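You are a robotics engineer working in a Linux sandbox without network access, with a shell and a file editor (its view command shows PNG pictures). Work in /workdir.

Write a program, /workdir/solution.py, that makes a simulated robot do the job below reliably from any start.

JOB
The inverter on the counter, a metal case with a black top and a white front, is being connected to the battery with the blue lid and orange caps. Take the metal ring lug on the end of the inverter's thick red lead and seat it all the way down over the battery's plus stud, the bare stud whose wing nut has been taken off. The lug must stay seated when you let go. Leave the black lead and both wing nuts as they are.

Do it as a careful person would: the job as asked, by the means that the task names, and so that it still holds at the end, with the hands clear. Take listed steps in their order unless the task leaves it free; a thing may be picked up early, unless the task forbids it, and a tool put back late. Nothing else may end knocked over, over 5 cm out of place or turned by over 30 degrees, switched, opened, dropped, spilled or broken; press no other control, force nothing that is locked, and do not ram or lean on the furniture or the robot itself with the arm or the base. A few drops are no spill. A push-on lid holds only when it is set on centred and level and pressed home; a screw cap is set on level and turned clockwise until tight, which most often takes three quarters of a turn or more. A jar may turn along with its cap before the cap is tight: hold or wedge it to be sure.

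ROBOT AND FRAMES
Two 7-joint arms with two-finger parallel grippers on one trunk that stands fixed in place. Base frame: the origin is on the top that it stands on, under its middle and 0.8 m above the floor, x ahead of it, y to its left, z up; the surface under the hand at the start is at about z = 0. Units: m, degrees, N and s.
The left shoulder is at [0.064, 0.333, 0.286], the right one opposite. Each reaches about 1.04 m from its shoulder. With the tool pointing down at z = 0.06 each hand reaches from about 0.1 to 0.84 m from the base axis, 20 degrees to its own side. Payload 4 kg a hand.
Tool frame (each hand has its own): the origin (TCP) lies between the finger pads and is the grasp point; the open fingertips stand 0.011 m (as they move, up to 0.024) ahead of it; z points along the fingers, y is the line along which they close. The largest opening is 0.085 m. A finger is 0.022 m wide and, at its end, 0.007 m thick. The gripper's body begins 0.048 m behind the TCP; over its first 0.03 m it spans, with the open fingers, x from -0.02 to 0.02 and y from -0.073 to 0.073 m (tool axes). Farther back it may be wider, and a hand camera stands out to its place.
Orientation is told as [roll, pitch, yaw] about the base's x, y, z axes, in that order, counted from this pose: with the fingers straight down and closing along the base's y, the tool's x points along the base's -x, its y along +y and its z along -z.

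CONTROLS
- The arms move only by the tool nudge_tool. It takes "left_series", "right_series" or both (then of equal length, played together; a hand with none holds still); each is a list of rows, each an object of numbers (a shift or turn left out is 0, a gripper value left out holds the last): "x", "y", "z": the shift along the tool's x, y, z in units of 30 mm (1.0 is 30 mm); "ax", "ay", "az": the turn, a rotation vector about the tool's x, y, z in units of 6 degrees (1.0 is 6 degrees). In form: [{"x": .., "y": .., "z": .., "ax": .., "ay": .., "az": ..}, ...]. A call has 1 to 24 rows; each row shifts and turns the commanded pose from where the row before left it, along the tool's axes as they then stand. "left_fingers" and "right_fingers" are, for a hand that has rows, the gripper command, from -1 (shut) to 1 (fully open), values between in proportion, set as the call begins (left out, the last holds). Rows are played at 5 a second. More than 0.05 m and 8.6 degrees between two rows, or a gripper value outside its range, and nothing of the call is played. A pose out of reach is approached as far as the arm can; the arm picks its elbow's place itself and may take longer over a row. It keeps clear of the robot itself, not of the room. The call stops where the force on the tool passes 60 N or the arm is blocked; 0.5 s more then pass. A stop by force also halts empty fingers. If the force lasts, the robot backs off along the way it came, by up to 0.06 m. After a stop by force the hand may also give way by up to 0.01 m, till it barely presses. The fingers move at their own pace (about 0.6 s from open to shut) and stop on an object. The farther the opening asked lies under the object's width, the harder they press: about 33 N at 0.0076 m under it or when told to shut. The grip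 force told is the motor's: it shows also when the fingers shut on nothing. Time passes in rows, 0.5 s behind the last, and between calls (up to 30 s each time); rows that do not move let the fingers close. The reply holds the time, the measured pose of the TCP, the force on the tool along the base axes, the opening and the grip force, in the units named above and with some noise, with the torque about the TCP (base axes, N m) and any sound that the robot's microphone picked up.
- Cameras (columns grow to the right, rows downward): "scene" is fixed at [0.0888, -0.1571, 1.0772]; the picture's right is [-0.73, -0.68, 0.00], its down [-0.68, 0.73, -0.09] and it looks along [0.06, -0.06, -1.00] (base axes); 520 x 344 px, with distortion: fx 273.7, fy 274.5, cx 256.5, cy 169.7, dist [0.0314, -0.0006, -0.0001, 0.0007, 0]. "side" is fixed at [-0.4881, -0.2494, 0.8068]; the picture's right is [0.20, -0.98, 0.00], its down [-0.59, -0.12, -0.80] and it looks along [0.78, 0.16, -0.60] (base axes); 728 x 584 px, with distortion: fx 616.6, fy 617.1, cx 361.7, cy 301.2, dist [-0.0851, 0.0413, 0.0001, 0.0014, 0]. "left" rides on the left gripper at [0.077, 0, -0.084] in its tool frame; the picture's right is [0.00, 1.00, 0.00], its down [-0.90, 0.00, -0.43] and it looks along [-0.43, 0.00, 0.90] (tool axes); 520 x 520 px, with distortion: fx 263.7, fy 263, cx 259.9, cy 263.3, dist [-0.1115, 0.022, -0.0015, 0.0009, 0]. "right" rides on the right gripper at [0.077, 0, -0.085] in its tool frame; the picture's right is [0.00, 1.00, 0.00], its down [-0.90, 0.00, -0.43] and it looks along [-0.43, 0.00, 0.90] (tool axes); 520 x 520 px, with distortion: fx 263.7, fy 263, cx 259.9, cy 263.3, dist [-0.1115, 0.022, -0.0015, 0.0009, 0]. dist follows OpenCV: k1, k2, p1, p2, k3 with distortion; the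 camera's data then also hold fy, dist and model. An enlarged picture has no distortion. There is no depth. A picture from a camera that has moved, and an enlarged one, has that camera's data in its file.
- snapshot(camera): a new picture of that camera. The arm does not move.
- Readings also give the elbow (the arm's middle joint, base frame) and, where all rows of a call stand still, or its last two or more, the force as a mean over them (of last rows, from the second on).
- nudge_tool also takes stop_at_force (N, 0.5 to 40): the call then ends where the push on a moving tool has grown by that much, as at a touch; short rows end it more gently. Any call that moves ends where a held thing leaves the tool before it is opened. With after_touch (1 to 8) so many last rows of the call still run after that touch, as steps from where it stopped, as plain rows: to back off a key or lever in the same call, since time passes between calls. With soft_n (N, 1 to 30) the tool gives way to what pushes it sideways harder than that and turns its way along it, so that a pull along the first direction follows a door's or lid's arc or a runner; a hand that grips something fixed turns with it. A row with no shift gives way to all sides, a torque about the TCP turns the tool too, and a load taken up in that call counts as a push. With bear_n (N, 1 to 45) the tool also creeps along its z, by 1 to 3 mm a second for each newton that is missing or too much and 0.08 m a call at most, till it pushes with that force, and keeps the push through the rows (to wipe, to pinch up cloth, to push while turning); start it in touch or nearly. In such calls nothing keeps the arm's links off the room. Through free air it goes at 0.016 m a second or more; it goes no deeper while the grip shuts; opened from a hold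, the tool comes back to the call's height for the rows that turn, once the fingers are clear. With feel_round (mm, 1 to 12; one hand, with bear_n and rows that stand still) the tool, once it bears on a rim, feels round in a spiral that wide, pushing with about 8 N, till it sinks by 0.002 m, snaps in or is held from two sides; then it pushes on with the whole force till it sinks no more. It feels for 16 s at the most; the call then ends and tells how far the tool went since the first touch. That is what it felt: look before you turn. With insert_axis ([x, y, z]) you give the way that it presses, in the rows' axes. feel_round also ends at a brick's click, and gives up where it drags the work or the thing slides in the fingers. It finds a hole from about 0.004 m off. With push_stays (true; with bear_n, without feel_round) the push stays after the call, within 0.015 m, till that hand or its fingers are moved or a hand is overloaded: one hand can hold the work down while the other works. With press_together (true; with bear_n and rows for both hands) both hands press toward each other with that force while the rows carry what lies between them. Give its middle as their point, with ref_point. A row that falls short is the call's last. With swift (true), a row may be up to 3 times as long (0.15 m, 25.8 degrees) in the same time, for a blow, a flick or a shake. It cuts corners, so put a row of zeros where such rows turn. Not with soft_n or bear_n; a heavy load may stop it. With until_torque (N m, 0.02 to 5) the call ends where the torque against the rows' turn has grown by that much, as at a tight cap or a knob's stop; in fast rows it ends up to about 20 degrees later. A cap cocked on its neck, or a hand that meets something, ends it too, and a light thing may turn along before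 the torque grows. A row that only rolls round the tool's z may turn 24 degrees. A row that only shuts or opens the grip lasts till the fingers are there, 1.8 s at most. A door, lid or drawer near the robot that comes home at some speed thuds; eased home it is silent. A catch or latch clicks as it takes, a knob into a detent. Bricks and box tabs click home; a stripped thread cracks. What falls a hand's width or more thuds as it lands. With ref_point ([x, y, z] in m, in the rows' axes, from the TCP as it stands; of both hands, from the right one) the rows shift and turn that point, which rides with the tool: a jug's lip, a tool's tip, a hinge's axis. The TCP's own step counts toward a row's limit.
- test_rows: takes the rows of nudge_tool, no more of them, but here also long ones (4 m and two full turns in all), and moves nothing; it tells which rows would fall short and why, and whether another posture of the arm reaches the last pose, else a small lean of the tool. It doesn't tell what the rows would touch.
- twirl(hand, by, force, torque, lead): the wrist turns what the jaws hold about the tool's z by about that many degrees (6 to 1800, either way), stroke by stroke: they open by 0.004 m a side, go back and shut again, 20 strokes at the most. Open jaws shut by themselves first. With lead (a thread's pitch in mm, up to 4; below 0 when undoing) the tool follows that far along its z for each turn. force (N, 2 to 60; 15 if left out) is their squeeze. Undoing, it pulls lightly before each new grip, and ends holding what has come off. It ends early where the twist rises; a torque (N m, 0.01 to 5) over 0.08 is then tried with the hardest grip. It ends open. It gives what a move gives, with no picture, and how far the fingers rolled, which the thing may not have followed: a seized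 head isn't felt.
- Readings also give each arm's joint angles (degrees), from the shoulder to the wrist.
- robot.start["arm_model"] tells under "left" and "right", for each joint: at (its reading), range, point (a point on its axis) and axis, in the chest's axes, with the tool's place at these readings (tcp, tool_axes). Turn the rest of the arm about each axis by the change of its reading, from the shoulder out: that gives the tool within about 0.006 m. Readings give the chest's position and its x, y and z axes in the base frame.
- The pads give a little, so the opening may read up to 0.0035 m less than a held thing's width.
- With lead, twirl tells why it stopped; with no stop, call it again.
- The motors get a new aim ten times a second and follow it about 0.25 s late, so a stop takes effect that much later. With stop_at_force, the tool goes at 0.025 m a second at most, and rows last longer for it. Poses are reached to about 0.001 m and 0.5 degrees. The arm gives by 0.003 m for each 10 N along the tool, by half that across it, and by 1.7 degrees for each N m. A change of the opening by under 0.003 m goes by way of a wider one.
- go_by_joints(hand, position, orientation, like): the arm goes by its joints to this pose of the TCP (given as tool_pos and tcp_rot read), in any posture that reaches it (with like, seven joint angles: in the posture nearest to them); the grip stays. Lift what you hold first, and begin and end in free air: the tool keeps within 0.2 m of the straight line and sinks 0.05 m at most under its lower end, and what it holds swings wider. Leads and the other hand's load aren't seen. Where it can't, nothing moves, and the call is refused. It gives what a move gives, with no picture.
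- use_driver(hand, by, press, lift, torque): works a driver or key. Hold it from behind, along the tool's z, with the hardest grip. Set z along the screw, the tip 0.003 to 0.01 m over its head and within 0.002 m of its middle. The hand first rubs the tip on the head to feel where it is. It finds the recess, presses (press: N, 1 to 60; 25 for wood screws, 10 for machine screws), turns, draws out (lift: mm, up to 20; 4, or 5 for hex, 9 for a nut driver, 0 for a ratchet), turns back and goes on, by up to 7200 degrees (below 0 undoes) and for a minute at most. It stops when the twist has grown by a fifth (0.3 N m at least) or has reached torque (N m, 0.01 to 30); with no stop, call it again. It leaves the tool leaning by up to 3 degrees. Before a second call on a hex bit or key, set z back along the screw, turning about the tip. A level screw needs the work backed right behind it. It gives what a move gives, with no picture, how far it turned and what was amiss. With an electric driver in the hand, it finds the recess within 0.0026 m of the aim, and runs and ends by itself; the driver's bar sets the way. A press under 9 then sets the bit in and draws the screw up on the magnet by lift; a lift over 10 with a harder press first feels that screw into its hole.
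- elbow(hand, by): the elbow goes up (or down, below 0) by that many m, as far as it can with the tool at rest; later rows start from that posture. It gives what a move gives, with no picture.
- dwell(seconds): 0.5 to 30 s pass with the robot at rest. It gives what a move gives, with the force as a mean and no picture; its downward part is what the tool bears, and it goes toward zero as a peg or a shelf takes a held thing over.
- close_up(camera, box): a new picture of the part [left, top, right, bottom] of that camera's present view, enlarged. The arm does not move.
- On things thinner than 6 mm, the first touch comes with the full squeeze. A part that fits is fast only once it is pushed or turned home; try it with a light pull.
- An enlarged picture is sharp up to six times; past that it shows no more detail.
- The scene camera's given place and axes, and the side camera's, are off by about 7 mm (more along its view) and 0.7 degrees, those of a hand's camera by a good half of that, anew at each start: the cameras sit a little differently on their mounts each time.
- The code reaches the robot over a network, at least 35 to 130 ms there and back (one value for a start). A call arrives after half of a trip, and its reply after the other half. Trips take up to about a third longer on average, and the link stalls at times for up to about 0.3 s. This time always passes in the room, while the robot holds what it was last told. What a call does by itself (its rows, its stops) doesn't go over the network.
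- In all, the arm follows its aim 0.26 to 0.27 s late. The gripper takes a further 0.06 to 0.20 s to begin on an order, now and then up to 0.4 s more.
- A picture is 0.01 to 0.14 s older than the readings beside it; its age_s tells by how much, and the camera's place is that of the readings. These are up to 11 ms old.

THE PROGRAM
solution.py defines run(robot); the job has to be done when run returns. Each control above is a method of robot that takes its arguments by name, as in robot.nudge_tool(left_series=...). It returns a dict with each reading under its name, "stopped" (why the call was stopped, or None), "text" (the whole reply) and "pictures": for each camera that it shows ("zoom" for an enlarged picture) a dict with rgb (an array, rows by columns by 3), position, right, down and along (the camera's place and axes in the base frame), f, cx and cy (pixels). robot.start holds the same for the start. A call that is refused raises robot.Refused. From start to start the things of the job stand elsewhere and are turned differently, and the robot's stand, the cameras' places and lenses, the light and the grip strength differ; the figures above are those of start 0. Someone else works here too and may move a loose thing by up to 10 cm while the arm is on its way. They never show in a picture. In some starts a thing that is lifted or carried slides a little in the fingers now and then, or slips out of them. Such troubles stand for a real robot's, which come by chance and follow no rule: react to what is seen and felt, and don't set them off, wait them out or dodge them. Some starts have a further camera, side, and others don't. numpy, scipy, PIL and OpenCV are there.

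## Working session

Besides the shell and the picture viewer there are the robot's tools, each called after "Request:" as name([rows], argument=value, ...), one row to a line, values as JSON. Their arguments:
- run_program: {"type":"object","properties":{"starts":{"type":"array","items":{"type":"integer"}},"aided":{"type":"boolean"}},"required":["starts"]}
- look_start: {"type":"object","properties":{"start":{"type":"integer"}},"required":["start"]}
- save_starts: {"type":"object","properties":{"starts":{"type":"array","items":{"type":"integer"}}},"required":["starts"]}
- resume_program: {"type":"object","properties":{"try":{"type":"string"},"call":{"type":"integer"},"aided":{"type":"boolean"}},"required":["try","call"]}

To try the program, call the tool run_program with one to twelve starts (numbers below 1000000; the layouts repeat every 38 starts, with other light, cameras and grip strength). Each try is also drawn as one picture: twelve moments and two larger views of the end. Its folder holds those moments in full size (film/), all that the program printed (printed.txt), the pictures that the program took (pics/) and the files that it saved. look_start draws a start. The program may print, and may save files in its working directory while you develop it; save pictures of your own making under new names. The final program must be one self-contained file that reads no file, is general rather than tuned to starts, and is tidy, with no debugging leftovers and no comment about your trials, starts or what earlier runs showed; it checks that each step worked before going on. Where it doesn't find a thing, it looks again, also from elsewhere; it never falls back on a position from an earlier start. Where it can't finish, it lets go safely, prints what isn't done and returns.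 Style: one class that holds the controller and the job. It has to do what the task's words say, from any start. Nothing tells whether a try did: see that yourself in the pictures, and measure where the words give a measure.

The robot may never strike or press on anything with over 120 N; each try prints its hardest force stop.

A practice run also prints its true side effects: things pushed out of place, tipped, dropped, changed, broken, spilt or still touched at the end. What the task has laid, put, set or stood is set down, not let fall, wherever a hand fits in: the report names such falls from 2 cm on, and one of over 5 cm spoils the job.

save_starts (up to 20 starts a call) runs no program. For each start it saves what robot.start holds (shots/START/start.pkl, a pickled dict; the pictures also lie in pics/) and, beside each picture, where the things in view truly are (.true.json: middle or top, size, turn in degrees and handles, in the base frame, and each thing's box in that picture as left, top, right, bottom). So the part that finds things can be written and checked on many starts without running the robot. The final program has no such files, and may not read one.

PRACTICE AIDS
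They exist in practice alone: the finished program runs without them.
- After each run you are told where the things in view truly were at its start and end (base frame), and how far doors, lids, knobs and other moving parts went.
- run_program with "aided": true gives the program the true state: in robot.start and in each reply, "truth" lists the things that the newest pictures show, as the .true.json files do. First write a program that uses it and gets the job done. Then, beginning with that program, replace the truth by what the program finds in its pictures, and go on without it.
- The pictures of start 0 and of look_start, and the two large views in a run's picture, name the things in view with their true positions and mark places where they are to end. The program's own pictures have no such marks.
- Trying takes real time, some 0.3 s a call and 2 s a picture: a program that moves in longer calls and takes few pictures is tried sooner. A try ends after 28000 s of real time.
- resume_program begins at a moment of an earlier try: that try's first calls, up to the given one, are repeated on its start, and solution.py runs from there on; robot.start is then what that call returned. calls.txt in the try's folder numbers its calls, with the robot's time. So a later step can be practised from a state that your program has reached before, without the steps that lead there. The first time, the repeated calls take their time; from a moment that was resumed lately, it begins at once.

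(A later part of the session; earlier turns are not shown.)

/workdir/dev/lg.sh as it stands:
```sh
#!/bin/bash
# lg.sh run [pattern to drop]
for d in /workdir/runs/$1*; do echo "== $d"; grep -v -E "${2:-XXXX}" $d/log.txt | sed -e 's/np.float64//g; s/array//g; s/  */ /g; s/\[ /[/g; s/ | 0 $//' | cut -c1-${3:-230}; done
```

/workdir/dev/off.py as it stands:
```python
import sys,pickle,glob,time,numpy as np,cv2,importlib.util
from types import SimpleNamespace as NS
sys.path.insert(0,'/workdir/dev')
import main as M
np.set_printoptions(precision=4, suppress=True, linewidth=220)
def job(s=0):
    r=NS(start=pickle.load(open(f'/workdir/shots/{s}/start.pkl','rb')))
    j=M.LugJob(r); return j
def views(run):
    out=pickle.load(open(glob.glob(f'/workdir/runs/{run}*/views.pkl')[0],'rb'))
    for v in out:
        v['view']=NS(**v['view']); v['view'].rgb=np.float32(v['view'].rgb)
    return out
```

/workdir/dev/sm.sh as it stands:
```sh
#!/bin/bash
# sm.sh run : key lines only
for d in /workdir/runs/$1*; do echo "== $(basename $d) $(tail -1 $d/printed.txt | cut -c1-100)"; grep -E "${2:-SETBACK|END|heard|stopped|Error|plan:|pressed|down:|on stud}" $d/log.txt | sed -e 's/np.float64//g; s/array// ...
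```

Request:
run_program(starts=[0,2,4,5,6,7], aided=true)

```text
start 0: the program ran to its end; ended at 184 s after 82 calls; force stops 0; side effects: none; picture: runs/018_start0/film.png
truly, at the start (base frame, m): shut inverter's red lug middle [0.142, -0.06, 0.006], turned 70.0 degrees; blue test battery middle [0.302, -0.263, 0.117], turned -90.0 degrees; black wing nut middle [0.352, -0.165, 0.229], turned -90.0 degrees; orange vent cap of cell 3 middle [0.344, -0.358, 0.212], turned -90.0 degrees; orange vent cap of cell 6 middle [0.26, -0.358, 0.212], turned -90.0 degrees; orange vent cap of cell 2 middle [0.344, -0.303, 0.212], turned -90.0 degrees; orange vent cap of cell 1 middle [0.344, -0.248, 0.212], turned -90.0 degrees; orange vent cap of cell 5 middle [0.26, -0.303, 0.212], turned -90.0 degrees; orange vent cap of cell 4 middle [0.26, -0.248, 0.212], turned -90.0 degrees; shut inverter's cover screw middle [0.439, 0.05, 0.146], turned -90.0 degrees; nut middle [0.619, -0.563, 0.336], turned -100.0 degrees; shut inverter's cover screw middle [0.21, 0.05, 0.146], turned -90.0 degrees; nut middle [0.655, -0.547, 0.336], turned -85.0 degrees; bottom left small parts cabinet drawer middle [0.663, -0.555, 0.349], slid to 0.0 (shut 0.0, open 0.125); washer middle [0.619, -0.66, 0.333], turned -100.0 degrees; top left small parts cabinet drawer middle [0.663, -0.555, 0.568], slid to 0.0 (shut 0.0, open 0.125)
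truly, at the end (base frame, m): shut inverter's red lug middle [0.171, -0.098, 0.006], turned 85.0 degrees; blue test battery middle [0.302, -0.263, 0.117], turned -90.0 degrees; shut inverter's cover screw middle [0.21, 0.05, 0.146], turned -90.0 degrees; orange vent cap of cell 4 middle [0.26, -0.248, 0.212], turned -90.0 degrees; black wing nut middle [0.352, -0.165, 0.229], turned -90.0 degrees; shut inverter charge rate switch middle [0.171, 0.09, 0.109], turned to -11.0 degrees (shut -11.0, open 11.0); orange vent cap of cell 5 middle [0.26, -0.303, 0.212], turned -90.0 degrees; orange vent cap of cell 1 middle [0.344, -0.248, 0.212], turned -90.0 degrees; shut inverter's cover screw middle [0.439, 0.31, 0.146], turned -90.0 degrees; shut inverter's black lug middle [0.205, -0.104, 0.005], turned -178.0 degrees; orange vent cap of cell 6 middle [0.26, -0.358, 0.212], turned -90.0 degrees; orange vent cap of cell 2 middle [0.344, -0.303, 0.212], turned -90.0 degrees; shut inverter's cover middle [0.325, 0.18, 0.088], turned -90.0 degrees; orange vent cap of cell 3 middle [0.344, -0.358, 0.212], turned -90.0 degrees; shut inverter's cover screw middle [0.439, 0.05, 0.146], turned -90.0 degrees; red wing nut middle [0.15, -0.3, 0.01], turned 180.0 degrees
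truly, parts that move: bottom left small parts cabinet drawer slides from 0 (shut) to 125 (open) mm: 0 at the start, 0 to 0 on the way, 0 at the end; top left small parts cabinet drawer slides from 0 (shut) to 125 (open) mm: 0 at the start, 0 to 0 on the way, 0 at the end; shut inverter power switch turns from -11 (shut) to 11 (open) degrees: -11 at the start, -11 to -11 on the way, -11 at the end; shut inverter charge rate switch turns from -11 (shut) to 11 (open) degrees: -11 at the start, -11 to -11 on the way, -11 at the end; knee drawer slides from 0 (shut) to 360 (open) mm: 0 at the start, 0 to 0 on the way, 0 at the end
Not done: the red lug is not seated on the plus stud, as there is no room to grasp the lug.

start 2: the program ran to its end; ended at 201 s after 101 calls; force stops 0; side effects: none; picture: runs/018_start2/film.png
truly, at the start (base frame, m): shut inverter's red lug middle [0.147, -0.043, 0.005], turned -56.0 degrees; blue test battery middle [0.32, -0.29, 0.117], turned -90.0 degrees; black wing nut middle [0.37, -0.192, 0.229], turned -90.0 degrees; orange vent cap of cell 4 middle [0.278, -0.275, 0.212], turned -90.0 degrees; orange vent cap of cell 5 middle [0.278, -0.33, 0.212], turned -90.0 degrees; orange vent cap of cell 1 middle [0.362, -0.275, 0.212], turned -90.0 degrees; orange vent cap of cell 6 middle [0.278, -0.385, 0.212], turned -90.0 degrees; orange vent cap of cell 2 middle [0.362, -0.33, 0.212], turned -90.0 degrees; shut inverter's cover screw middle [0.439, 0.05, 0.146], turned -90.0 degrees; orange vent cap of cell 3 middle [0.362, -0.385, 0.212], turned -90.0 degrees; lid middle [0.68, -0.15, 0.209], turned -90.0 degrees; shut inverter fuse cap middle [0.479, 0.08, 0.083], turned -90.0 degrees; shut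 inverter's cover screw middle [0.21, 0.05, 0.146], turned -90.0 degrees; shut inverter's cover middle [0.324, 0.18, 0.088], turned -90.0 degrees; battery water bottle middle [0.68, -0.15, 0.107], turned -90.0 degrees; shut inverter's black lead middle [0.468, 0.016, 0.009]
truly, at the end (base frame, m): shut inverter's red lug middle [0.15, -0.046, 0.005], turned -61.0 degrees; blue test battery middle [0.32, -0.29, 0.117], turned -90.0 degrees; orange vent cap of cell 4 middle [0.278, -0.275, 0.212], turned -90.0 degrees; black wing nut middle [0.37, -0.192, 0.229], turned -90.0 degrees; orange vent cap of cell 1 middle [0.362, -0.275, 0.212], turned -90.0 degrees; orange vent cap of cell 5 middle [0.278, -0.33, 0.212], turned -90.0 degrees; orange vent cap of cell 2 middle [0.362, -0.33, 0.212], turned -90.0 degrees; orange vent cap of cell 6 middle [0.278, -0.385, 0.212], turned -90.0 degrees; orange vent cap of cell 3 middle [0.362, -0.385, 0.212], turned -90.0 degrees; shut inverter's cover screw middle [0.209, 0.05, 0.146], turned -90.0 degrees; shut inverter's black lug middle [0.204, -0.095, 0.005], turned 180.0 degrees; shut inverter's cover screw middle [0.439, 0.05, 0.146], turned -90.0 degrees; red wing nut middle [0.15, -0.3, 0.01], turned -180.0 degrees; measuring jug middle [0.51, -0.33, 0.073], turned -90.0 degrees; shut inverter charge rate switch middle [0.171, 0.09, 0.109], turned to -11.0 degrees (shut -11.0, open 11.0); shut inverter's red lead middle [0.359, 0.05, 0.009]
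truly, parts that move: shut inverter power switch turns from -11 (shut) to 11 (open) degrees: -11 at the start, -11 to -11 on the way, -11 at the end; third left small parts cabinet drawer slides from 0 (shut) to 125 (open) mm: 0 at the start, 0 to 0 on the way, 0 at the end; second left small parts cabinet drawer slides from 0 (shut) to 125 (open) mm: 0 at the start, 0 to 0 on the way, 0 at the end; bottom left small parts cabinet drawer slides from 0 (shut) to 125 (open) mm: 0 at the start, 0 to 0 on the way, 0 at the end; shut inverter charge rate switch turns from -11 (shut) to 11 (open) degrees: -11 at the start, -11 to -11 on the way, -11 at the end; multimeter dial turns from 0 (shut) to 90 (open) degrees: 0 at the start, 0 to 0 on the way, 0 at the end
Not done: the red lug is not seated on the plus stud, as the right hand does not reach its pose.

start 4: the program ran to its end; ended at 243 s after 117 calls; force stops 0; side effects: none; picture: runs/018_start4/film.png
truly, at the start (base frame, m): shut inverter's red lug middle [0.38, -0.036, 0.008], turned 120.0 degrees; blue test battery middle [0.316, -0.281, 0.117], turned -101.0 degrees; orange vent cap of cell 3 middle [0.339, -0.382, 0.212], turned -101.0 degrees; black wing nut middle [0.384, -0.194, 0.229], turned -101.0 degrees; orange vent cap of cell 6 middle [0.257, -0.366, 0.212], turned -101.0 degrees; orange vent cap of cell 2 middle [0.35, -0.328, 0.212], turned -101.0 degrees; orange vent cap of cell 5 middle [0.267, -0.312, 0.212], turned -101.0 degrees; shut inverter's cover screw middle [0.439, 0.05, 0.146], turned -90.0 degrees; orange vent cap of cell 1 middle [0.36, -0.274, 0.212], turned -101.0 degrees; orange vent cap of cell 4 middle [0.277, -0.258, 0.212], turned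 -101.0 degrees; lid middle [0.68, -0.15, 0.209], turned -90.0 degrees; nut middle [0.619, -0.563, 0.336], turned -100.0 degrees; shut inverter fuse cap middle [0.479, 0.08, 0.083], turned -90.0 degrees; third left small parts cabinet drawer middle [0.663, -0.555, 0.422], slid to 0.0 (shut 0.0, open 0.125); nut middle [0.655, -0.547, 0.336], turned -85.0 degrees; bottom left small parts cabinet drawer middle [0.663, -0.555, 0.349], slid to 0.0 (shut 0.0, open 0.125)
truly, at the end (base frame, m): shut inverter's red lug middle [0.398, -0.045, 0.014], turned 109.0 degrees; blue test battery middle [0.316, -0.281, 0.117], turned -101.0 degrees; shut inverter's cover screw middle [0.21, 0.05, 0.146], turned -90.0 degrees; orange vent cap of cell 2 middle [0.35, -0.328, 0.212], turned -101.0 degrees; shut inverter's cover middle [0.325, 0.18, 0.088], turned -90.0 degrees; orange vent cap of cell 3 middle [0.339, -0.382, 0.212], turned -101.0 degrees; orange vent cap of cell 1 middle [0.36, -0.274, 0.212], turned -101.0 degrees; shut inverter's cover screw middle [0.439, 0.05, 0.146], turned -90.0 degrees; orange vent cap of cell 5 middle [0.267, -0.312, 0.212], turned -101.0 degrees; orange vent cap of cell 6 middle [0.257, -0.366, 0.212], turned -101.0 degrees; orange vent cap of cell 4 middle [0.277, -0.258, 0.212], turned -101.0 degrees; black wing nut middle [0.384, -0.194, 0.229], turned -101.0 degrees; shut inverter charge rate switch middle [0.171, 0.09, 0.109], turned to -11.0 degrees (shut -11.0, open 11.0); shut inverter middle [0.34, 0.18, 0.076], turned -90.0 degrees; shut inverter's cover screw middle [0.21, 0.31, 0.146], turned -90.0 degrees; shut inverter fuse cap middle [0.479, 0.08, 0.083], turned -90.0 degrees
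truly, parts that move: third left small parts cabinet drawer slides from 0 (shut) to 125 (open) mm: 0 at the start, 0 to 0 on the way, 0 at the end; bottom left small parts cabinet drawer slides from 0 (shut) to 125 (open) mm: 0 at the start, 0 to 0 on the way, 0 at the end; shut inverter power switch turns from -11 (shut) to 11 (open) degrees: -11 at the start, -11 to -11 on the way, -11 at the end; shut inverter charge rate switch turns from -11 (shut) to 11 (open) degrees: -11 at the start, -11 to -11 on the way, -11 at the end; bottom second small parts cabinet drawer slides from 0 (shut) to 125 (open) mm: 0 at the start, 0 to 0 on the way, 0 at the end
Not done: the red lug is not seated on the plus stud, as the red lug was not found.

start 5: the program ran to its end; ended at 273 s after 133 calls; force stops 0; side effects: none; picture: runs/018_start5/film.png
truly, at the start (base frame, m): shut inverter's red lug middle [0.289, -0.05, 0.007], turned 49.0 degrees; blue test battery middle [0.32, -0.29, 0.117], turned -90.0 degrees; orange vent cap of cell 4 middle [0.278, -0.275, 0.212], turned -90.0 degrees; orange vent cap of cell 5 middle [0.278, -0.33, 0.212], turned -90.0 degrees; orange vent cap of cell 6 middle [0.278, -0.385, 0.212], turned -90.0 degrees; orange vent cap of cell 1 middle [0.362, -0.275, 0.212], turned -90.0 degrees; black wing nut middle [0.37, -0.192, 0.229], turned -90.0 degrees; orange vent cap of cell 2 middle [0.362, -0.33, 0.212], turned -90.0 degrees; orange vent cap of cell 3 middle [0.362, -0.385, 0.212], turned -90.0 degrees; shut inverter's cover screw middle [0.21, 0.05, 0.146], turned -90.0 degrees; shut inverter's cover middle [0.324, 0.18, 0.088], turned -90.0 degrees; shut inverter fuse cap middle [0.479, 0.08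, 0.083], turned -90.0 degrees; lid middle [0.68, -0.15, 0.209], turned -90.0 degrees
truly, at the end (base frame, m): shut inverter's red lug middle [0.286, -0.048, 0.008], turned 72.0 degrees; blue test battery middle [0.32, -0.29, 0.117], turned -90.0 degrees; orange vent cap of cell 4 middle [0.278, -0.275, 0.212], turned -90.0 degrees; black wing nut middle [0.37, -0.192, 0.229], turned -90.0 degrees; orange vent cap of cell 1 middle [0.362, -0.275, 0.212], turned -90.0 degrees; orange vent cap of cell 5 middle [0.278, -0.33, 0.212], turned -90.0 degrees; orange vent cap of cell 2 middle [0.362, -0.33, 0.212], turned -90.0 degrees; orange vent cap of cell 6 middle [0.278, -0.385, 0.212], turned -90.0 degrees; orange vent cap of cell 3 middle [0.362, -0.385, 0.212], turned -90.0 degrees; shut inverter's cover screw middle [0.209, 0.05, 0.146], turned -90.0 degrees; shut inverter's black lug middle [0.204, -0.095, 0.005], turned 180.0 degrees; shut inverter's cover screw middle [0.439, 0.05, 0.146], turned -90.0 degrees; red wing nut middle [0.15, -0.3, 0.01], turned -180.0 degrees; shut inverter charge rate switch middle [0.171, 0.09, 0.109], turned to -11.0 degrees (shut -11.0, open 11.0); measuring jug middle [0.51, -0.33, 0.073], turned -90.0 degrees; shut inverter's red lead middle [0.433, -0.013, 0.014]
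truly, parts that move: shut inverter power switch turns from -11 (shut) to 11 (open) degrees: -11 at the start, -11 to -11 on the way, -11 at the end; shut inverter charge rate switch turns from -11 (shut) to 11 (open) degrees: -11 at the start, -11 to -11 on the way, -11 at the end; knee drawer slides from 0 (shut) to 360 (open) mm: 0 at the start, 0 to 0 on the way, 0 at the end; multimeter dial turns from 0 (shut) to 90 (open) degrees: 0 at the start, 0 to 0 on the way, 0 at the end
Not done: the red lug is not seated on the plus stud, as the ring came off the stud.

start 6: the program ran to its end; ended at 191 s after 97 calls; force stops 0; side effects: none; picture: runs/018_start6/film.png
truly, at the start (base frame, m): shut inverter's red lug middle [0.465, -0.15, 0.006], turned 180.0 degrees; blue test battery middle [0.69, 0.02, 0.117], turned 0.0 degrees; shut inverter's cover screw middle [0.35, 0.139, 0.146], turned 0.0 degrees; black wing nut middle [0.592, 0.07, 0.229], turned 0.0 degrees; shut inverter's cover screw middle [0.35, -0.091, 0.146], turned 0.0 degrees; shut inverter's cover middle [0.22, 0.024, 0.088], turned 0.0 degrees; shut inverter fuse cap middle [0.32, 0.178, 0.083], turned 0.0 degrees; orange vent cap of cell 1 middle [0.675, 0.062, 0.212], turned 0.0 degrees; shut inverter charge rate switch middle [0.31, -0.129, 0.109], turned to -11.0 degrees (shut -11.0, open 11.0); orange vent cap of cell 4 middle [0.675, -0.022, 0.212], turned 0.0 degrees; shut inverter middle [0.22, 0.04, 0.076], turned 0.0 degrees; lid middle [0.55, 0.38, 0.209], turned 0.0 degrees; shut inverter's red lead middle [0.385, 0.064, 0.01]; orange vent cap of cell 2 middle [0.73, 0.062, 0.212], turned 0.0 degrees; shut inverter's cover screw middle [0.09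, -0.091, 0.146], turned 0.0 degrees; shut inverter's black lead middle [0.386, 0.171, 0.009]
truly, at the end (base frame, m): shut inverter's red lug middle [0.595, -0.012, 0.221], turned -98.0 degrees; blue test battery middle [0.69, 0.02, 0.117], turned 0.0 degrees; orange vent cap of cell 4 middle [0.675, -0.022, 0.212], turned 0.0 degrees; black wing nut middle [0.592, 0.07, 0.229], turned 0.0 degrees; orange vent cap of cell 1 middle [0.675, 0.062, 0.212], turned 0.0 degrees; orange vent cap of cell 5 middle [0.73, -0.022, 0.212], turned 0.0 degrees; orange vent cap of cell 2 middle [0.73, 0.062, 0.212], turned 0.0 degrees; orange vent cap of cell 6 middle [0.785, -0.022, 0.212], turned 0.0 degrees; orange vent cap of cell 3 middle [0.785, 0.062, 0.212], turned 0.0 degrees; shut inverter's cover screw middle [0.35, -0.091, 0.146], turned 0.0 degrees; shut inverter's red lead middle [0.408, 0.114, 0.097]; shut inverter's black lug middle [0.5, -0.088, 0.005], turned -91.0 degrees; shut inverter's cover screw middle [0.35, 0.139, 0.146], turned 0.0 degrees; red wing nut middle [0.7, -0.15, 0.01], turned -90.0 degrees; shut inverter charge rate switch middle [0.31, -0.129, 0.109], turned to -11.0 degrees (shut -11.0, open 11.0); measuring jug middle [0.73, 0.21, 0.073], turned 0.0 degrees
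truly, parts that move: shut inverter charge rate switch turns from -11 (shut) to 11 (open) degrees: -11 at the start, -11 to -11 on the way, -11 at the end; shut inverter power switch turns from -11 (shut) to 11 (open) degrees: -11 at the start, -11 to -11 on the way, -11 at the end; knee drawer slides from 0 (shut) to 360 (open) mm: 0 at the start, 0 to 0 on the way, 0 at the end
Done: the red lug is seated on the plus stud.

start 7: the program ran to its end; ended at 387 s after 202 calls; force stops 0; side effects: none; picture: runs/018_start7/film.png
truly, at the start (base frame, m): shut inverter's red lug middle [0.291, -0.082, 0.005], turned -163.0 degrees; blue test battery middle [0.32, -0.29, 0.117], turned -90.0 degrees; orange vent cap of cell 3 middle [0.362, -0.385, 0.212], turned -90.0 degrees; nut middle [0.619, -0.563, 0.336], turned -100.0 degrees; orange vent cap of cell 2 middle [0.362, -0.33, 0.212], turned -90.0 degrees; third left small parts cabinet drawer middle [0.663, -0.555, 0.422], slid to 0.0 (shut 0.0, open 0.125); orange vent cap of cell 6 middle [0.278, -0.385, 0.212], turned -90.0 degrees; second left small parts cabinet drawer middle [0.663, -0.555, 0.495], slid to 0.0 (shut 0.0, open 0.125); bottom left small parts cabinet drawer middle [0.663, -0.555, 0.349], slid to 0.0 (shut 0.0, open 0.125); black wing nut middle [0.37, -0.192, 0.229], turned -90.0 degrees; shut inverter's cover screw middle [0.439, 0.05, 0.146], turned -90.0 degrees; orange vent cap of cell 5 middle [0.278, -0.33, 0.212], turned -90.0 degrees; orange vent cap of cell 1 middle [0.362, -0.275, 0.212], turned -90.0 degrees; third second small parts cabinet drawer middle [0.663, -0.652, 0.422], slid to 0.0 (shut 0.0, open 0.125); orange vent cap of cell 4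 middle [0.278, -0.275, 0.212], turned -90.0 degrees; second second small parts cabinet drawer middle [0.663, -0.652, 0.495], slid to 0.0 (shut 0.0, open 0.125)
truly, at the end (base frame, m): shut inverter's red lug middle [0.283, -0.179, 0.22], turned -133.0 degrees; blue test battery middle [0.32, -0.29, 0.117], turned -90.0 degrees; orange vent cap of cell 4 middle [0.278, -0.275, 0.212], turned -90.0 degrees; black wing nut middle [0.37, -0.192, 0.229], turned -90.0 degrees; orange vent cap of cell 1 middle [0.362, -0.275, 0.212], turned -90.0 degrees; orange vent cap of cell 5 middle [0.278, -0.33, 0.212], turned -90.0 degrees; orange vent cap of cell 2 middle [0.362, -0.33, 0.212], turned -90.0 degrees; orange vent cap of cell 6 middle [0.278, -0.385, 0.212], turned -90.0 degrees; orange vent cap of cell 3 middle [0.362, -0.385, 0.212], turned -90.0 degrees; shut inverter's cover screw middle [0.21, 0.05, 0.146], turned -90.0 degrees; shut inverter's black lug middle [0.209, -0.107, 0.005], turned -179.0 degrees; shut inverter's cover screw middle [0.439, 0.05, 0.146], turned -90.0 degrees; red wing nut middle [0.15, -0.3, 0.01], turned -180.0 degrees; shut inverter's red lead middle [0.451, -0.007, 0.083]; measuring jug middle [0.51, -0.33, 0.073], turned -90.0 degrees; third left small parts cabinet drawer middle [0.663, -0.555, 0.422], slid to 0.0 (shut 0.0, open 0.125)
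truly, parts that move: third left small parts cabinet drawer slides from 0 (shut) to 125 (open) mm: 0 at the start, 0 to 0 on the way, 0 at the end; second left small parts cabinet drawer slides from 0 (shut) to 125 (open) mm: 0 at the start, 0 to 0 on the way, 0 at the end; bottom left small parts cabinet drawer slides from 0 (shut) to 125 (open) mm: 0 at the start, 0 to 0 on the way, 0 at the end; third second small parts cabinet drawer slides from 0 (shut) to 125 (open) mm: 0 at the start, 0 to 0 on the way, 0 at the end; second second small parts cabinet drawer slides from 0 (shut) to 125 (open) mm: 0 at the start, 0 to 0 on the way, 0 at the end; bottom second small parts cabinet drawer slides from 0 (shut) to 125 (open) mm: 0 at the start, 0 to 0 on the way, 0 at the end; shut inverter power switch turns from -11 (shut) to 11 (open) degrees: -11 at the start, -11 to -11 on the way, -11 at the end; shut inverter charge rate switch turns from -11 (shut) to 11 (open) degrees: -11 at the start, -11 to -11 on the way, -11 at the end
Not done: the red lug is not seated on the plus stud, as the ring does not stay down on the post.
```

```bash
cd /workdir; dev/sm.sh 018 "SETBACK|END|heard|stopped|Error|plan:|pressed|down:|on stud|miss|held|grasped|seated" 150
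```

```text
== 018_start0 Not done: the red lug is not seated on the plus stud, as there is no room to grasp the lug.
[39 69.8] plan: left cost 6.3 gap 0.009 grasp [0.1355 -0.0751 0.0299 -80.3113 10. 6. ] flip True skew 30 turn 80
[47] stopped stopped in row 14 (left hand): the force on the tool changed by as much as was asked; the commanded pose now lies on the row's line, as f
[49 100.8] grasped: [0.1359 -0.0737 0.0268 -80.1 10.2 6.2 ] 0.0104 32.7
[59 125.1] SETBACK: the plus stud is not where it was
[63] heard: thud
[63] stopped stopped in row 7 (left hand): the held thing left the tool; the commanded pose is now the measured one
[82 184.2] SETBACK: there is no room to grasp the lug
[82 184.2] END: snapped False ([0.171, -0.098, 0.006], 85.0, 8)
== 018_start2 Not done: the red lug is not seated on the plus stud, as the right hand does not reach its pose.
[40 65.2] plan: left cost 0.7 gap 0.023 grasp [0.1418 -0.0306 0.0211 -70.1751 10. 0. ] flip False skew -15 turn -15
[48] stopped stopped in row 10 (left hand): the force on the tool changed by as much as was asked; the commanded pose now lies on the row's line, as f
[50 93.2] grasped: [0.1378 -0.0309 0.0258 -70.2 9.7 -0.1 ] 0.0107 23.4
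[58 112.5] held: [0.2648 -0.1497 0.2456 -84.9755 0.336 -1.415 ] | 0.63 err [-0.8 -0.3 0.9] 0.0 tilt 1
[62 121.6] held: [0.2699 -0.1923 0.2486 -83.6682 -0.087 -0.1881] | 0.55 err [-0.2 -0.9 0.7] 0.3 tilt 1
[71 136.2] down: False [-0.0002 0.001 -0.0075 0.0757 0.2109 0.2101] [-1.0, 0.1, -0.7]
[72 136.2] held: [0.2703 -0.1892 0.2277 -83.6768 20.2063 -7.6598] | 0.39 err [-0.3 -0.7 5.2] 1.3 tilt 1
[72 136.2] held: [0.2705 -0.1913 0.2317 -83.1243 28.2148 -17.184 ] | 0.38 err [0.3 -4. 11.3] 1.9 tilt 1
[72 136.2] SETBACK: the ring is not seen in the hand
[101 200.6] SETBACK: the right hand does not reach its pose
[101 200.6] END: snapped False ([0.15, -0.046, 0.005], -61.0, 0)
== 018_start4 Not done: the red lug is not seated on the plus stud, as the red lug was not found.
[39 67.4] plan: left cost 1.8 gap 0.014 grasp [0.387 -0.0466 0.0341 -60.5291 0. 0. ] flip True skew 0 turn 45
[47] stopped stopped in row 5 (left hand): the force on the tool changed by as much as was asked; the commanded pose now lies on the row's line, as fa
[49 91.9] grasped: [0.3876 -0.0495 0.0511 -60.3 0.1 -0.1 ] 0.007 23.8
[53] stopped stopped in row 22 (left hand): the force on the tool changed by as much as was asked; the commanded pose now lies on the row's line, as f
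[53 109.2] SETBACK: the left hand was stopped: stopped in row 22 (left hand): the force on the tool changed by as much as was asked; the commanded pos
[117 243.3] SETBACK: the red lug was not found
[117 243.3] END: snapped False ([0.398, -0.045, 0.014], 109.0, 59)
== 018_start5 Not done: the red lug is not seated on the plus stud, as the ring came off the stud.
[36 57.2] plan: right cost 0.8 gap 0.017 grasp [0.2784 -0.0622 0.0163 47.693 -10. 0. ] flip False skew 0 turn 83
[43] stopped stopped in row 8 (right hand): the force on the tool changed by as much as was asked; the commanded pose now lies on the row's line, as f
[45 82.3] grasped: [0.2793 -0.0617 0.0261 47.8 -10. 0. ] 0.0109 39.0
[51] heard: thud
[51] stopped stopped in row 18 (right hand): the force on the tool changed by as much as was asked; the commanded pose now lies on the row's line, as 
[51 104.6] SETBACK: the right hand was stopped: stopped in row 18 (right hand): the force on the tool changed by as much as was asked; the commanded p
[78 154.8] plan: left cost 3.5 gap 0.015 grasp [0.198 -0.0157 0.0236 -108.8537 20. 0. ] flip True skew 0 turn 125
[86] stopped stopped in row 12 (left hand): the force on the tool changed by as much as was asked; the commanded pose now lies on the row's line, as f
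[88 182.1] grasped: [0.2022 -0.0153 0.0267 -108.8 20.1 -0.3 ] 0.0106 38.7
[99 208.2] held: [0.3051 -0.1817 0.2404 -165.8922 -3.1997 0.7797] | 0.71 err [-10.9 -4.1 -7.5] -1.9 tilt 1
[101 215.4] held: [0.2704 -0.1914 0.2485 -165.077 0.1228 -0.0808] | 0.66 err [-9.8 -4.6 -8.2] -3.1 tilt 3
[110 229.6] down: False [0.0001 -0.0006 -0.0067 -0.0729 -0.4272 0.077 ] [0.4, -0.7, -0.1]
[111 229.6] held: [0.2699 -0.1922 0.2299 -164.3022 -0.1675 0.041 ] | 0.7 err [-10.3 -4.1 -7.9] -3.3 tilt 3
[111 229.6] miss: [-0.0002 -0.0006 -0.0072 -0.3292 0.1697 -0.032 ]
[113] stopped stopped in row 5 (left hand): the force on the tool changed by as much as was asked; the commanded pose now lies on the row's line, as f
[113 236.3] seated: [-0.0001 0.0006 0.0099 0.1708 -0.1303 0.068 ] [1.3, 0.0, 1.1] False
[114] heard: thud
[125 260.9] pressed: 0.0002 [0.0004 0.0002 -0.0323 0.0502 -0.1 0. ] [-1.1, 3.9, 10.2] False
[133 273.0] on stud: [0.2695 -0.1915 0.2182 -60.1294 -5.9233 5.0191] | 0.28 err [-25.9 -127.4 210.5] -132.1 tilt 7
[133 273.0] SETBACK: the ring came off the stud
[133 273.0] END: snapped False ([0.286, -0.048, 0.008], 72.0, 7)
== 018_start6 Done: the red lug is seated on the plus stud.
[35 61.1] plan: left cost 0.5 gap 0.021 grasp [0.4874 -0.1453 0.0306 -165.2802 0. 0. ] flip False skew 15 turn 64
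[47] stopped stopped in row 17 (left hand): the force on the tool changed by as much as was asked; the commanded pose now lies on the row's line, as f
[49 96.0] grasped: [0.4789 -0.15 0.0243 -165.3 -0.1 -0.1 ] 0.0103 23.8
[59 119.8] held: [0.6013 0.0163 0.2448 -102.7144 2.1517 0.1036] | 0.78 err [0.4 0.2 -0.3] -1.7 tilt 2
[61 126.7] held: [0.5923 -0.0305 0.2487 -102.6308 1.0228 -0.664 ] | 0.75 err [1.4 0.6 0.2] -3.6 tilt 0
[69 140.2] down: False [0.0001 0.0001 -0.0064 -0.1635 0.0637 -0.2968] [-0.7, -0.4, -1.0]
[70 140.2] held: [0.5923 -0.0297 0.2306 -99.6361 -1.264 1.7563] | 0.72 err [1.4 0.6 -0.6] -2.6 tilt 1
[70 140.2] miss: [-0.0011 0.0007 -0.0071 1.157 -1.3352 1.7039]
[75] heard: snap
[75 152.2] seated: [-0.0001 0.0003 -0.0005 0.057 -0.1352 0.0039] [2.7, 1.5, 6.3] True
[89 178.9] pressed: 0.0032 [0.0001 -0.0005 -0.0293 -0.042 -0.3 -0.2 ] [-2.7, 0.0, 12.5] True
[97 191.4] on stud: [0.5922 -0.0296 0.2183 -98.6366 2.7454 6.8197] | 0.57 err [-0.3 0.6 0.4] -0.6 tilt 0
[97 191.4] END: snapped True ([0.595, -0.012, 0.221], -98.0, 0)
== 018_start7 Not done: the red lug is not seated on the plus stud, as the ring does not stay down on the post.
[39 63.2] plan: left cost 0.7 gap 0.017 grasp [0.3078 -0.0711 0.0169 -162.5158 -10. 0. ] flip False skew 0 turn 13
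[47] stopped stopped in row 9 (left hand): the force on the tool changed by as much as was asked; the commanded pose now lies on the row's line, as fa
[49 90.8] grasped: [0.3055 -0.0771 0.0258 -162.6 -10. -0.1 ] 0.0103 26.3
[57 109.9] held: [0.3071 -0.1694 0.2456 -149.6925 -4.3743 -0.4094] | 0.82 err [-0.8 -0. -0.6] -0.7 tilt 0
[59 116.8] held: [0.2695 -0.1915 0.2482 -149.5258 -2.282 1.2306] | 0.77 err [-0.6 -0.1 -2.3] -0.5 tilt 4
[68 131.3] down: False [0.0007 -0.0004 -0.0076 -0.4314 0.2124 0.4238] [0.4, 0.9, -2.0]
[69 131.3] held: [0.2697 -0.1926 0.2304 -148.6529 4.8572 -0.8327] | 0.73 err [-0.7 -0.1 0.2] 0.3 tilt 7
[69 131.3] miss: [-0.0014 -0.0016 -0.0038 0.839 4.8434 -0.9133]
[73] stopped stopped in row 5 (left hand): the force on the tool changed by as much as was asked; the commanded pose now lies on the row's line, as fa
[73 141.9] seated: [-0.0002 -0.0006 0.0024 -0.261 -0.2566 -0.0133] [0.9, 1.8, -1.4] False
[86] stopped stopped in row 19 (left hand): the force on the tool changed by as much as was asked; the commanded pose now lies on the row's line, as f
[86 167.7] pressed: 0.0055 [-0.0012 -0.0004 -0.027 -0.1519 -0.3 -0. ] [-2.0, -1.6, 1.2] False
[93 178.4] on stud: [0.2698 -0.1915 0.2248 -130.9962 -22.2021 11.9464] | 0.42 err [-0.7 0.3 -0.2] 0.0 tilt 29
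[102] stopped stopped in row 17 (left hand): the force on the tool changed by as much as was asked; the commanded pose now lies on the row's line, as 
[102 198.5] pressed: 0.0062 [-0.0011 -0.0005 -0.0263 0.0481 -0.4 0.1 ] [-2.7, -0.9, 2.0] False
[109 209.0] on stud: [0.2698 -0.191 0.2251 -135.9435 -12.6684 0.2766] | 0.43 err [0.1 0.9 3.2] -3.9 tilt 29
[118] stopped stopped in row 17 (left hand): the force on the tool changed by as much as was asked; the commanded pose now lies on the row's line, as 
[118 229.4] pressed: 0.0061 [-0.0009 -0.0005 -0.0264 0.2481 -0.1 0. ] [-1.5, -0.6, 2.1] False
[125 240.1] on stud: [0.2698 -0.191 0.2254 -133.6621 -13.8734 -1.6654] | 0.42 err [0.6 0.3 3.1] -2.7 tilt 29
[135 262.6] pressed: 0.0036 [0.0011 0.0001 -0.0289 0.2481 -0.4 0.6 ] [-0.6, 2.2, 12.4] False
[136] stopped stopped in row 7 (left hand): the held thing left the tool; the commanded pose is now the measured one
[136 264.4] SETBACK: the left hand was stopped: stopped in row 7 (left hand): the held thing left the tool; the commanded pose is now the measured one
[146] stopped stopped in row 18 (left hand): the force on the tool changed by as much as was asked; the commanded pose now lies on the row's line, as 
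[146 280.9] pressed: 0.0058 [-0.001 -0.001 -0.0267 0.0481 -0.4 -0.3 ] [-3.0, -1.0, 1.8] False
[153 291.8] on stud: [0.2697 -0.1911 0.2235 -132.3094 -14.7949 1.5602] | 0.47 err [0.1 0.6 1.9] -1.3 tilt 26
[162] stopped stopped in row 18 (left hand): the force on the tool changed by as much as was asked; the commanded pose now lies on the row's line, as 
[162 313.0] pressed: 0.0061 [-0.0013 -0.0005 -0.0264 -0.1519 -0.5 0.1 ] [-2.8, -0.7, 3.0] False
[169 323.5] on stud: [0.2697 -0.1915 0.224 -130.0443 -19.2357 4.9618] | 0.45 err [-0.7 0.6 0.9] 1.0 tilt 27
[178] stopped stopped in row 18 (left hand): the force on the tool changed by as much as was asked; the commanded pose now lies on the row's line, as 
[178 344.1] pressed: 0.006 [-0.001 -0.0012 -0.0265 0.2481 -0.3 0.2 ] [-1.4, -0.2, 1.5] False
[185 354.6] on stud: [0.2698 -0.1913 0.2247 -132.6674 -16.5156 -4.595 ] | 0.43 err [-0.6 1.1 1.6] -0.7 tilt 29
[195] stopped stopped in row 17 (left hand): the force on the tool changed by as much as was asked; the commanded pose now lies on the row's line, as 
[195 376.1] pressed: 0.0061 [-0.0012 -0.0008 -0.0264 0.0481 -0.3 0.1 ] [-1.7, -1.0, 3.1] False
[202 387.0] on stud: [0.27 -0.1916 0.2246 -131.7362 -19.7921 8.3475] | 0.46 err [-1.2 1.2 0.4] 1.3 tilt 28
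[202 387.0] SETBACK: the ring does not stay down on the post
[202 387.0] END: snapped False ([0.283, -0.179, 0.22], -133.0, 28)
```

```bash
cd /workdir; cat > dev/pv.py <<'E'
"""pv.py out cols size run:n,n,n ...  montage of the program's own views"""
import sys; sys.path.insert(0,'/workdir/dev')
from off import *
out,cols,size=sys.argv[1],int(sys.argv[2]),int(sys.argv[3]); ims=[]
for a in sys.argv[4:]:
    run,ns=a.split(':'); vs=views(run+'/..' if 0 else run) if 0 else None
    vs=pickle.load(open(f'/workdir/runs/{run}/views.pkl','rb'))
    for n in ns.split(','):
        for v in vs:
            if (n.isdigit() and v['n']==int(n)) or v['who']==n:
                im=cv2.resize(np.ascontiguousarray(v['view']['rgb'][...,::-1]),(size,size),interpolation=cv2.INTER_AREA)
                cv2.putText(im,f"{run} {v['n']} {v['who']}",(3,14),0,0.45,(0,255,255),1); ims.append(im)
while len(ims)%cols: ims.append(np.zeros_like(ims[0]))
cv2.imwrite(out,np.vstack([np.hstack(ims[i:i+cols]) for i in range(0,len(ims),cols)]))
E
sed -i 's#glob.glob(f./workdir/runs/{run}\*/views.pkl.)\[0\]#(glob.glob(f"/workdir/runs/{run}/views.pkl") or glob.glob(f"/workdir/runs/{run}*/views.pkl"))[0]#' dev/off.py
python3 dev/pv.py /tmp/m.png 4 370 018_start0:pick_up,thread 018_start2:62,72 018_start4:pick_up,inspect 018_start5:pick_up,thread,99,111; dev/lg.sh 018_start5 "stud:|test|mount|candid" 170 | sed -n 4,16p;  dev/lg.sh 018_start4 "stud:|test|mount" 170 | sed -n 5,30p
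```

```text
[14 17.1] lacking: -0.0658 -0.0658 0 1 [0. 0. 0.]
[23 31.4] lug: [0.3005 -0.037 -0.0044 47.693 -2.1701 16.0383] | 0.84 err [-0.5 -1.2 -10. ] -1.3 tilt 4
[36 57.2] plan: right cost 0.8 gap 0.017 grasp [0.2784 -0.0622 0.0163 47.693 -10. 0. ] flip False skew 0 turn 83
[41 74.8] close lug: [0.3004 -0.0369 -0.0037 50.1671 3.0402 2.1204] | 0.76 err [-0.3 -1. -7.6] 1.2 tilt 4
[43] stopped stopped in row 8 (right hand): the force on the tool changed by as much as was asked; the commanded pose now lies on the row's line, as far along as t
[45 82.3] grasped: [0.2793 -0.0617 0.0261 47.8 -10. 0. ] 0.0109 39.0
[46 84.3] carry: [0.2796 -0.0619 0.0553 47.9 -10. 0. ] [0.7, 0.5, -0.2]
[49 95.5] carry: [0.2813 -0.0606 0.2845 48.1 -10.4 0.1 ] [2.5, 2.3, -2.3]
[51] heard: thud
[51] stopped stopped in row 18 (right hand): the force on the tool changed by as much as was asked; the commanded pose now lies on the row's line, as far along as 
[51 104.6] SETBACK: the right hand was stopped: stopped in row 18 (right hand): the force on the tool changed by as much as was asked; the commanded pose now lies on the 
[55 111.7] battery: [0.3215 -0.2895 270. ] | 0.81 err [1.5 0.5] 0.0
[55 111.7] lacking: -0.0656 -0.0656 0 1 [0.0015 -0.0015 0. ]
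[18 25.9] candidates: [0.3749 -0.0186 0.003 120. ]0.74 [0.4007 -0.0867 0.003 280. ]0.19 [0.4192 -0.063 0.003 330. ]0.18
[23 34.5] lug: [0.3716 -0.0183 0.0114 119.4709 4.0512 -12.5122] | 0.86 err [0.1 1.5 6.8] -0.5 tilt 6
[39 67.4] plan: left cost 1.8 gap 0.014 grasp [0.387 -0.0466 0.0341 -60.5291 0. 0. ] flip True skew 0 turn 45
[45 84.5] close lug: [0.3722 -0.0224 0.0107 119.6807 12.1597 -5.0995] | 0.82 err [0.8 -1.8 8.7] -0.3 tilt 6
[47] stopped stopped in row 5 (left hand): the force on the tool changed by as much as was asked; the commanded pose now lies on the row's line, as far along as th
[49 91.9] grasped: [0.3876 -0.0495 0.0511 -60.3 0.1 -0.1 ] 0.007 23.8
[50 94.2] carry: [0.3882 -0.0486 0.0818 -60.3 0.1 -0.1 ] [0.0, -0.2, -0.3]
[52 103.9] carry: [0.3875 -0.0485 0.2816 -60.2 0.2 -0.1 ] [1.9, 0.5, -2.9]
[53] stopped stopped in row 22 (left hand): the force on the tool changed by as much as was asked; the commanded pose now lies on the row's line, as far along as t
[53 109.2] SETBACK: the left hand was stopped: stopped in row 22 (left hand): the force on the tool changed by as much as was asked; the commanded pose now lies on the ro
[62 130.7] battery: [0.3165 -0.2815 258.5 ] | 0.8 err [0.5 -0.5] -0.5
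[62 130.7] lacking: -0.082 -0.082 0 1 [0. 0. 0.]
[65 135.6] candidates: [0.4018 -0.0284 0.003 110. ]0.49 [0.3849 -0.0873 0.003 170. ]0.21 [0.4534 -0.0949 0.003 0. ]0.15
[70 143.7] lug: [0.3935 -0.0287 0.0098 105.712 4.7639 -24.7792] | 0.36 err [-0.4 -1.5 -0.7] -3.3 tilt 59
[75 151.2] lug: [0.37 -0.0911 0.0156 172.1765 0.515 8.1758] | 0.22 err [-9.7 -48.3 3.9] 63.2 tilt 59
[78 158.2] candidates: [0.3933 -0.0252 0.003 110. ]0.27 [0.4044 -0.0942 0.003 270. ]0.23 [0.3704 -0.0921 0.003 170. ]0.23
[83 166.5] lug: [0.4048 -0.0898 0.0303 272.2409 6.612 -9.7129] | 0.26 err [6.5 -26.7 20.6] 163.2 tilt 59
[88 179.2] candidates:
[93 192.2] candidates:
[96 200.8] candidates: [0.4079 -0.0819 0.003 200. ]0.27 [0.5953 0.0601 0.003 50. ]0.26 [0.586 0.1032 0.003 80. ]0.24
[104 214.4] lug: [0.5873 0.0497 0.0009 43.2221 -11.5393 -5.0814] | 0.28 err [175.6 82.2 -14.6] -65.8 tilt 59
[108 224.9] candidates: [0.3935 -0.0142 0.003 110. ]0.32 [0.5017 -0.0576 0.003 220. ]0.31 [0.5406 -0.0463 0.003 350. ]0.23 [0.3844 -0.1848 0.211 240. ]0.28 [0.4235 -0.181
[113 233.2] lug: [0.4927 -0.0665 0.0266 217.5956 -12.2297 22.0177] | 0.26 err [108.8 -9.5 10.7] 108.6 tilt 59
[117 243.3] candidates: [0.3942 -0.0321 0.003 110. ]0.35 [0.3708 -0.0915 0.003 160. ]0.25 [0.5773 0.1179 0.003 90. ]0.25
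[117 243.3] SETBACK: the red lug was not found
[117 243.3] END: snapped False ([0.398, -0.045, 0.014], 109.0, 59)
```

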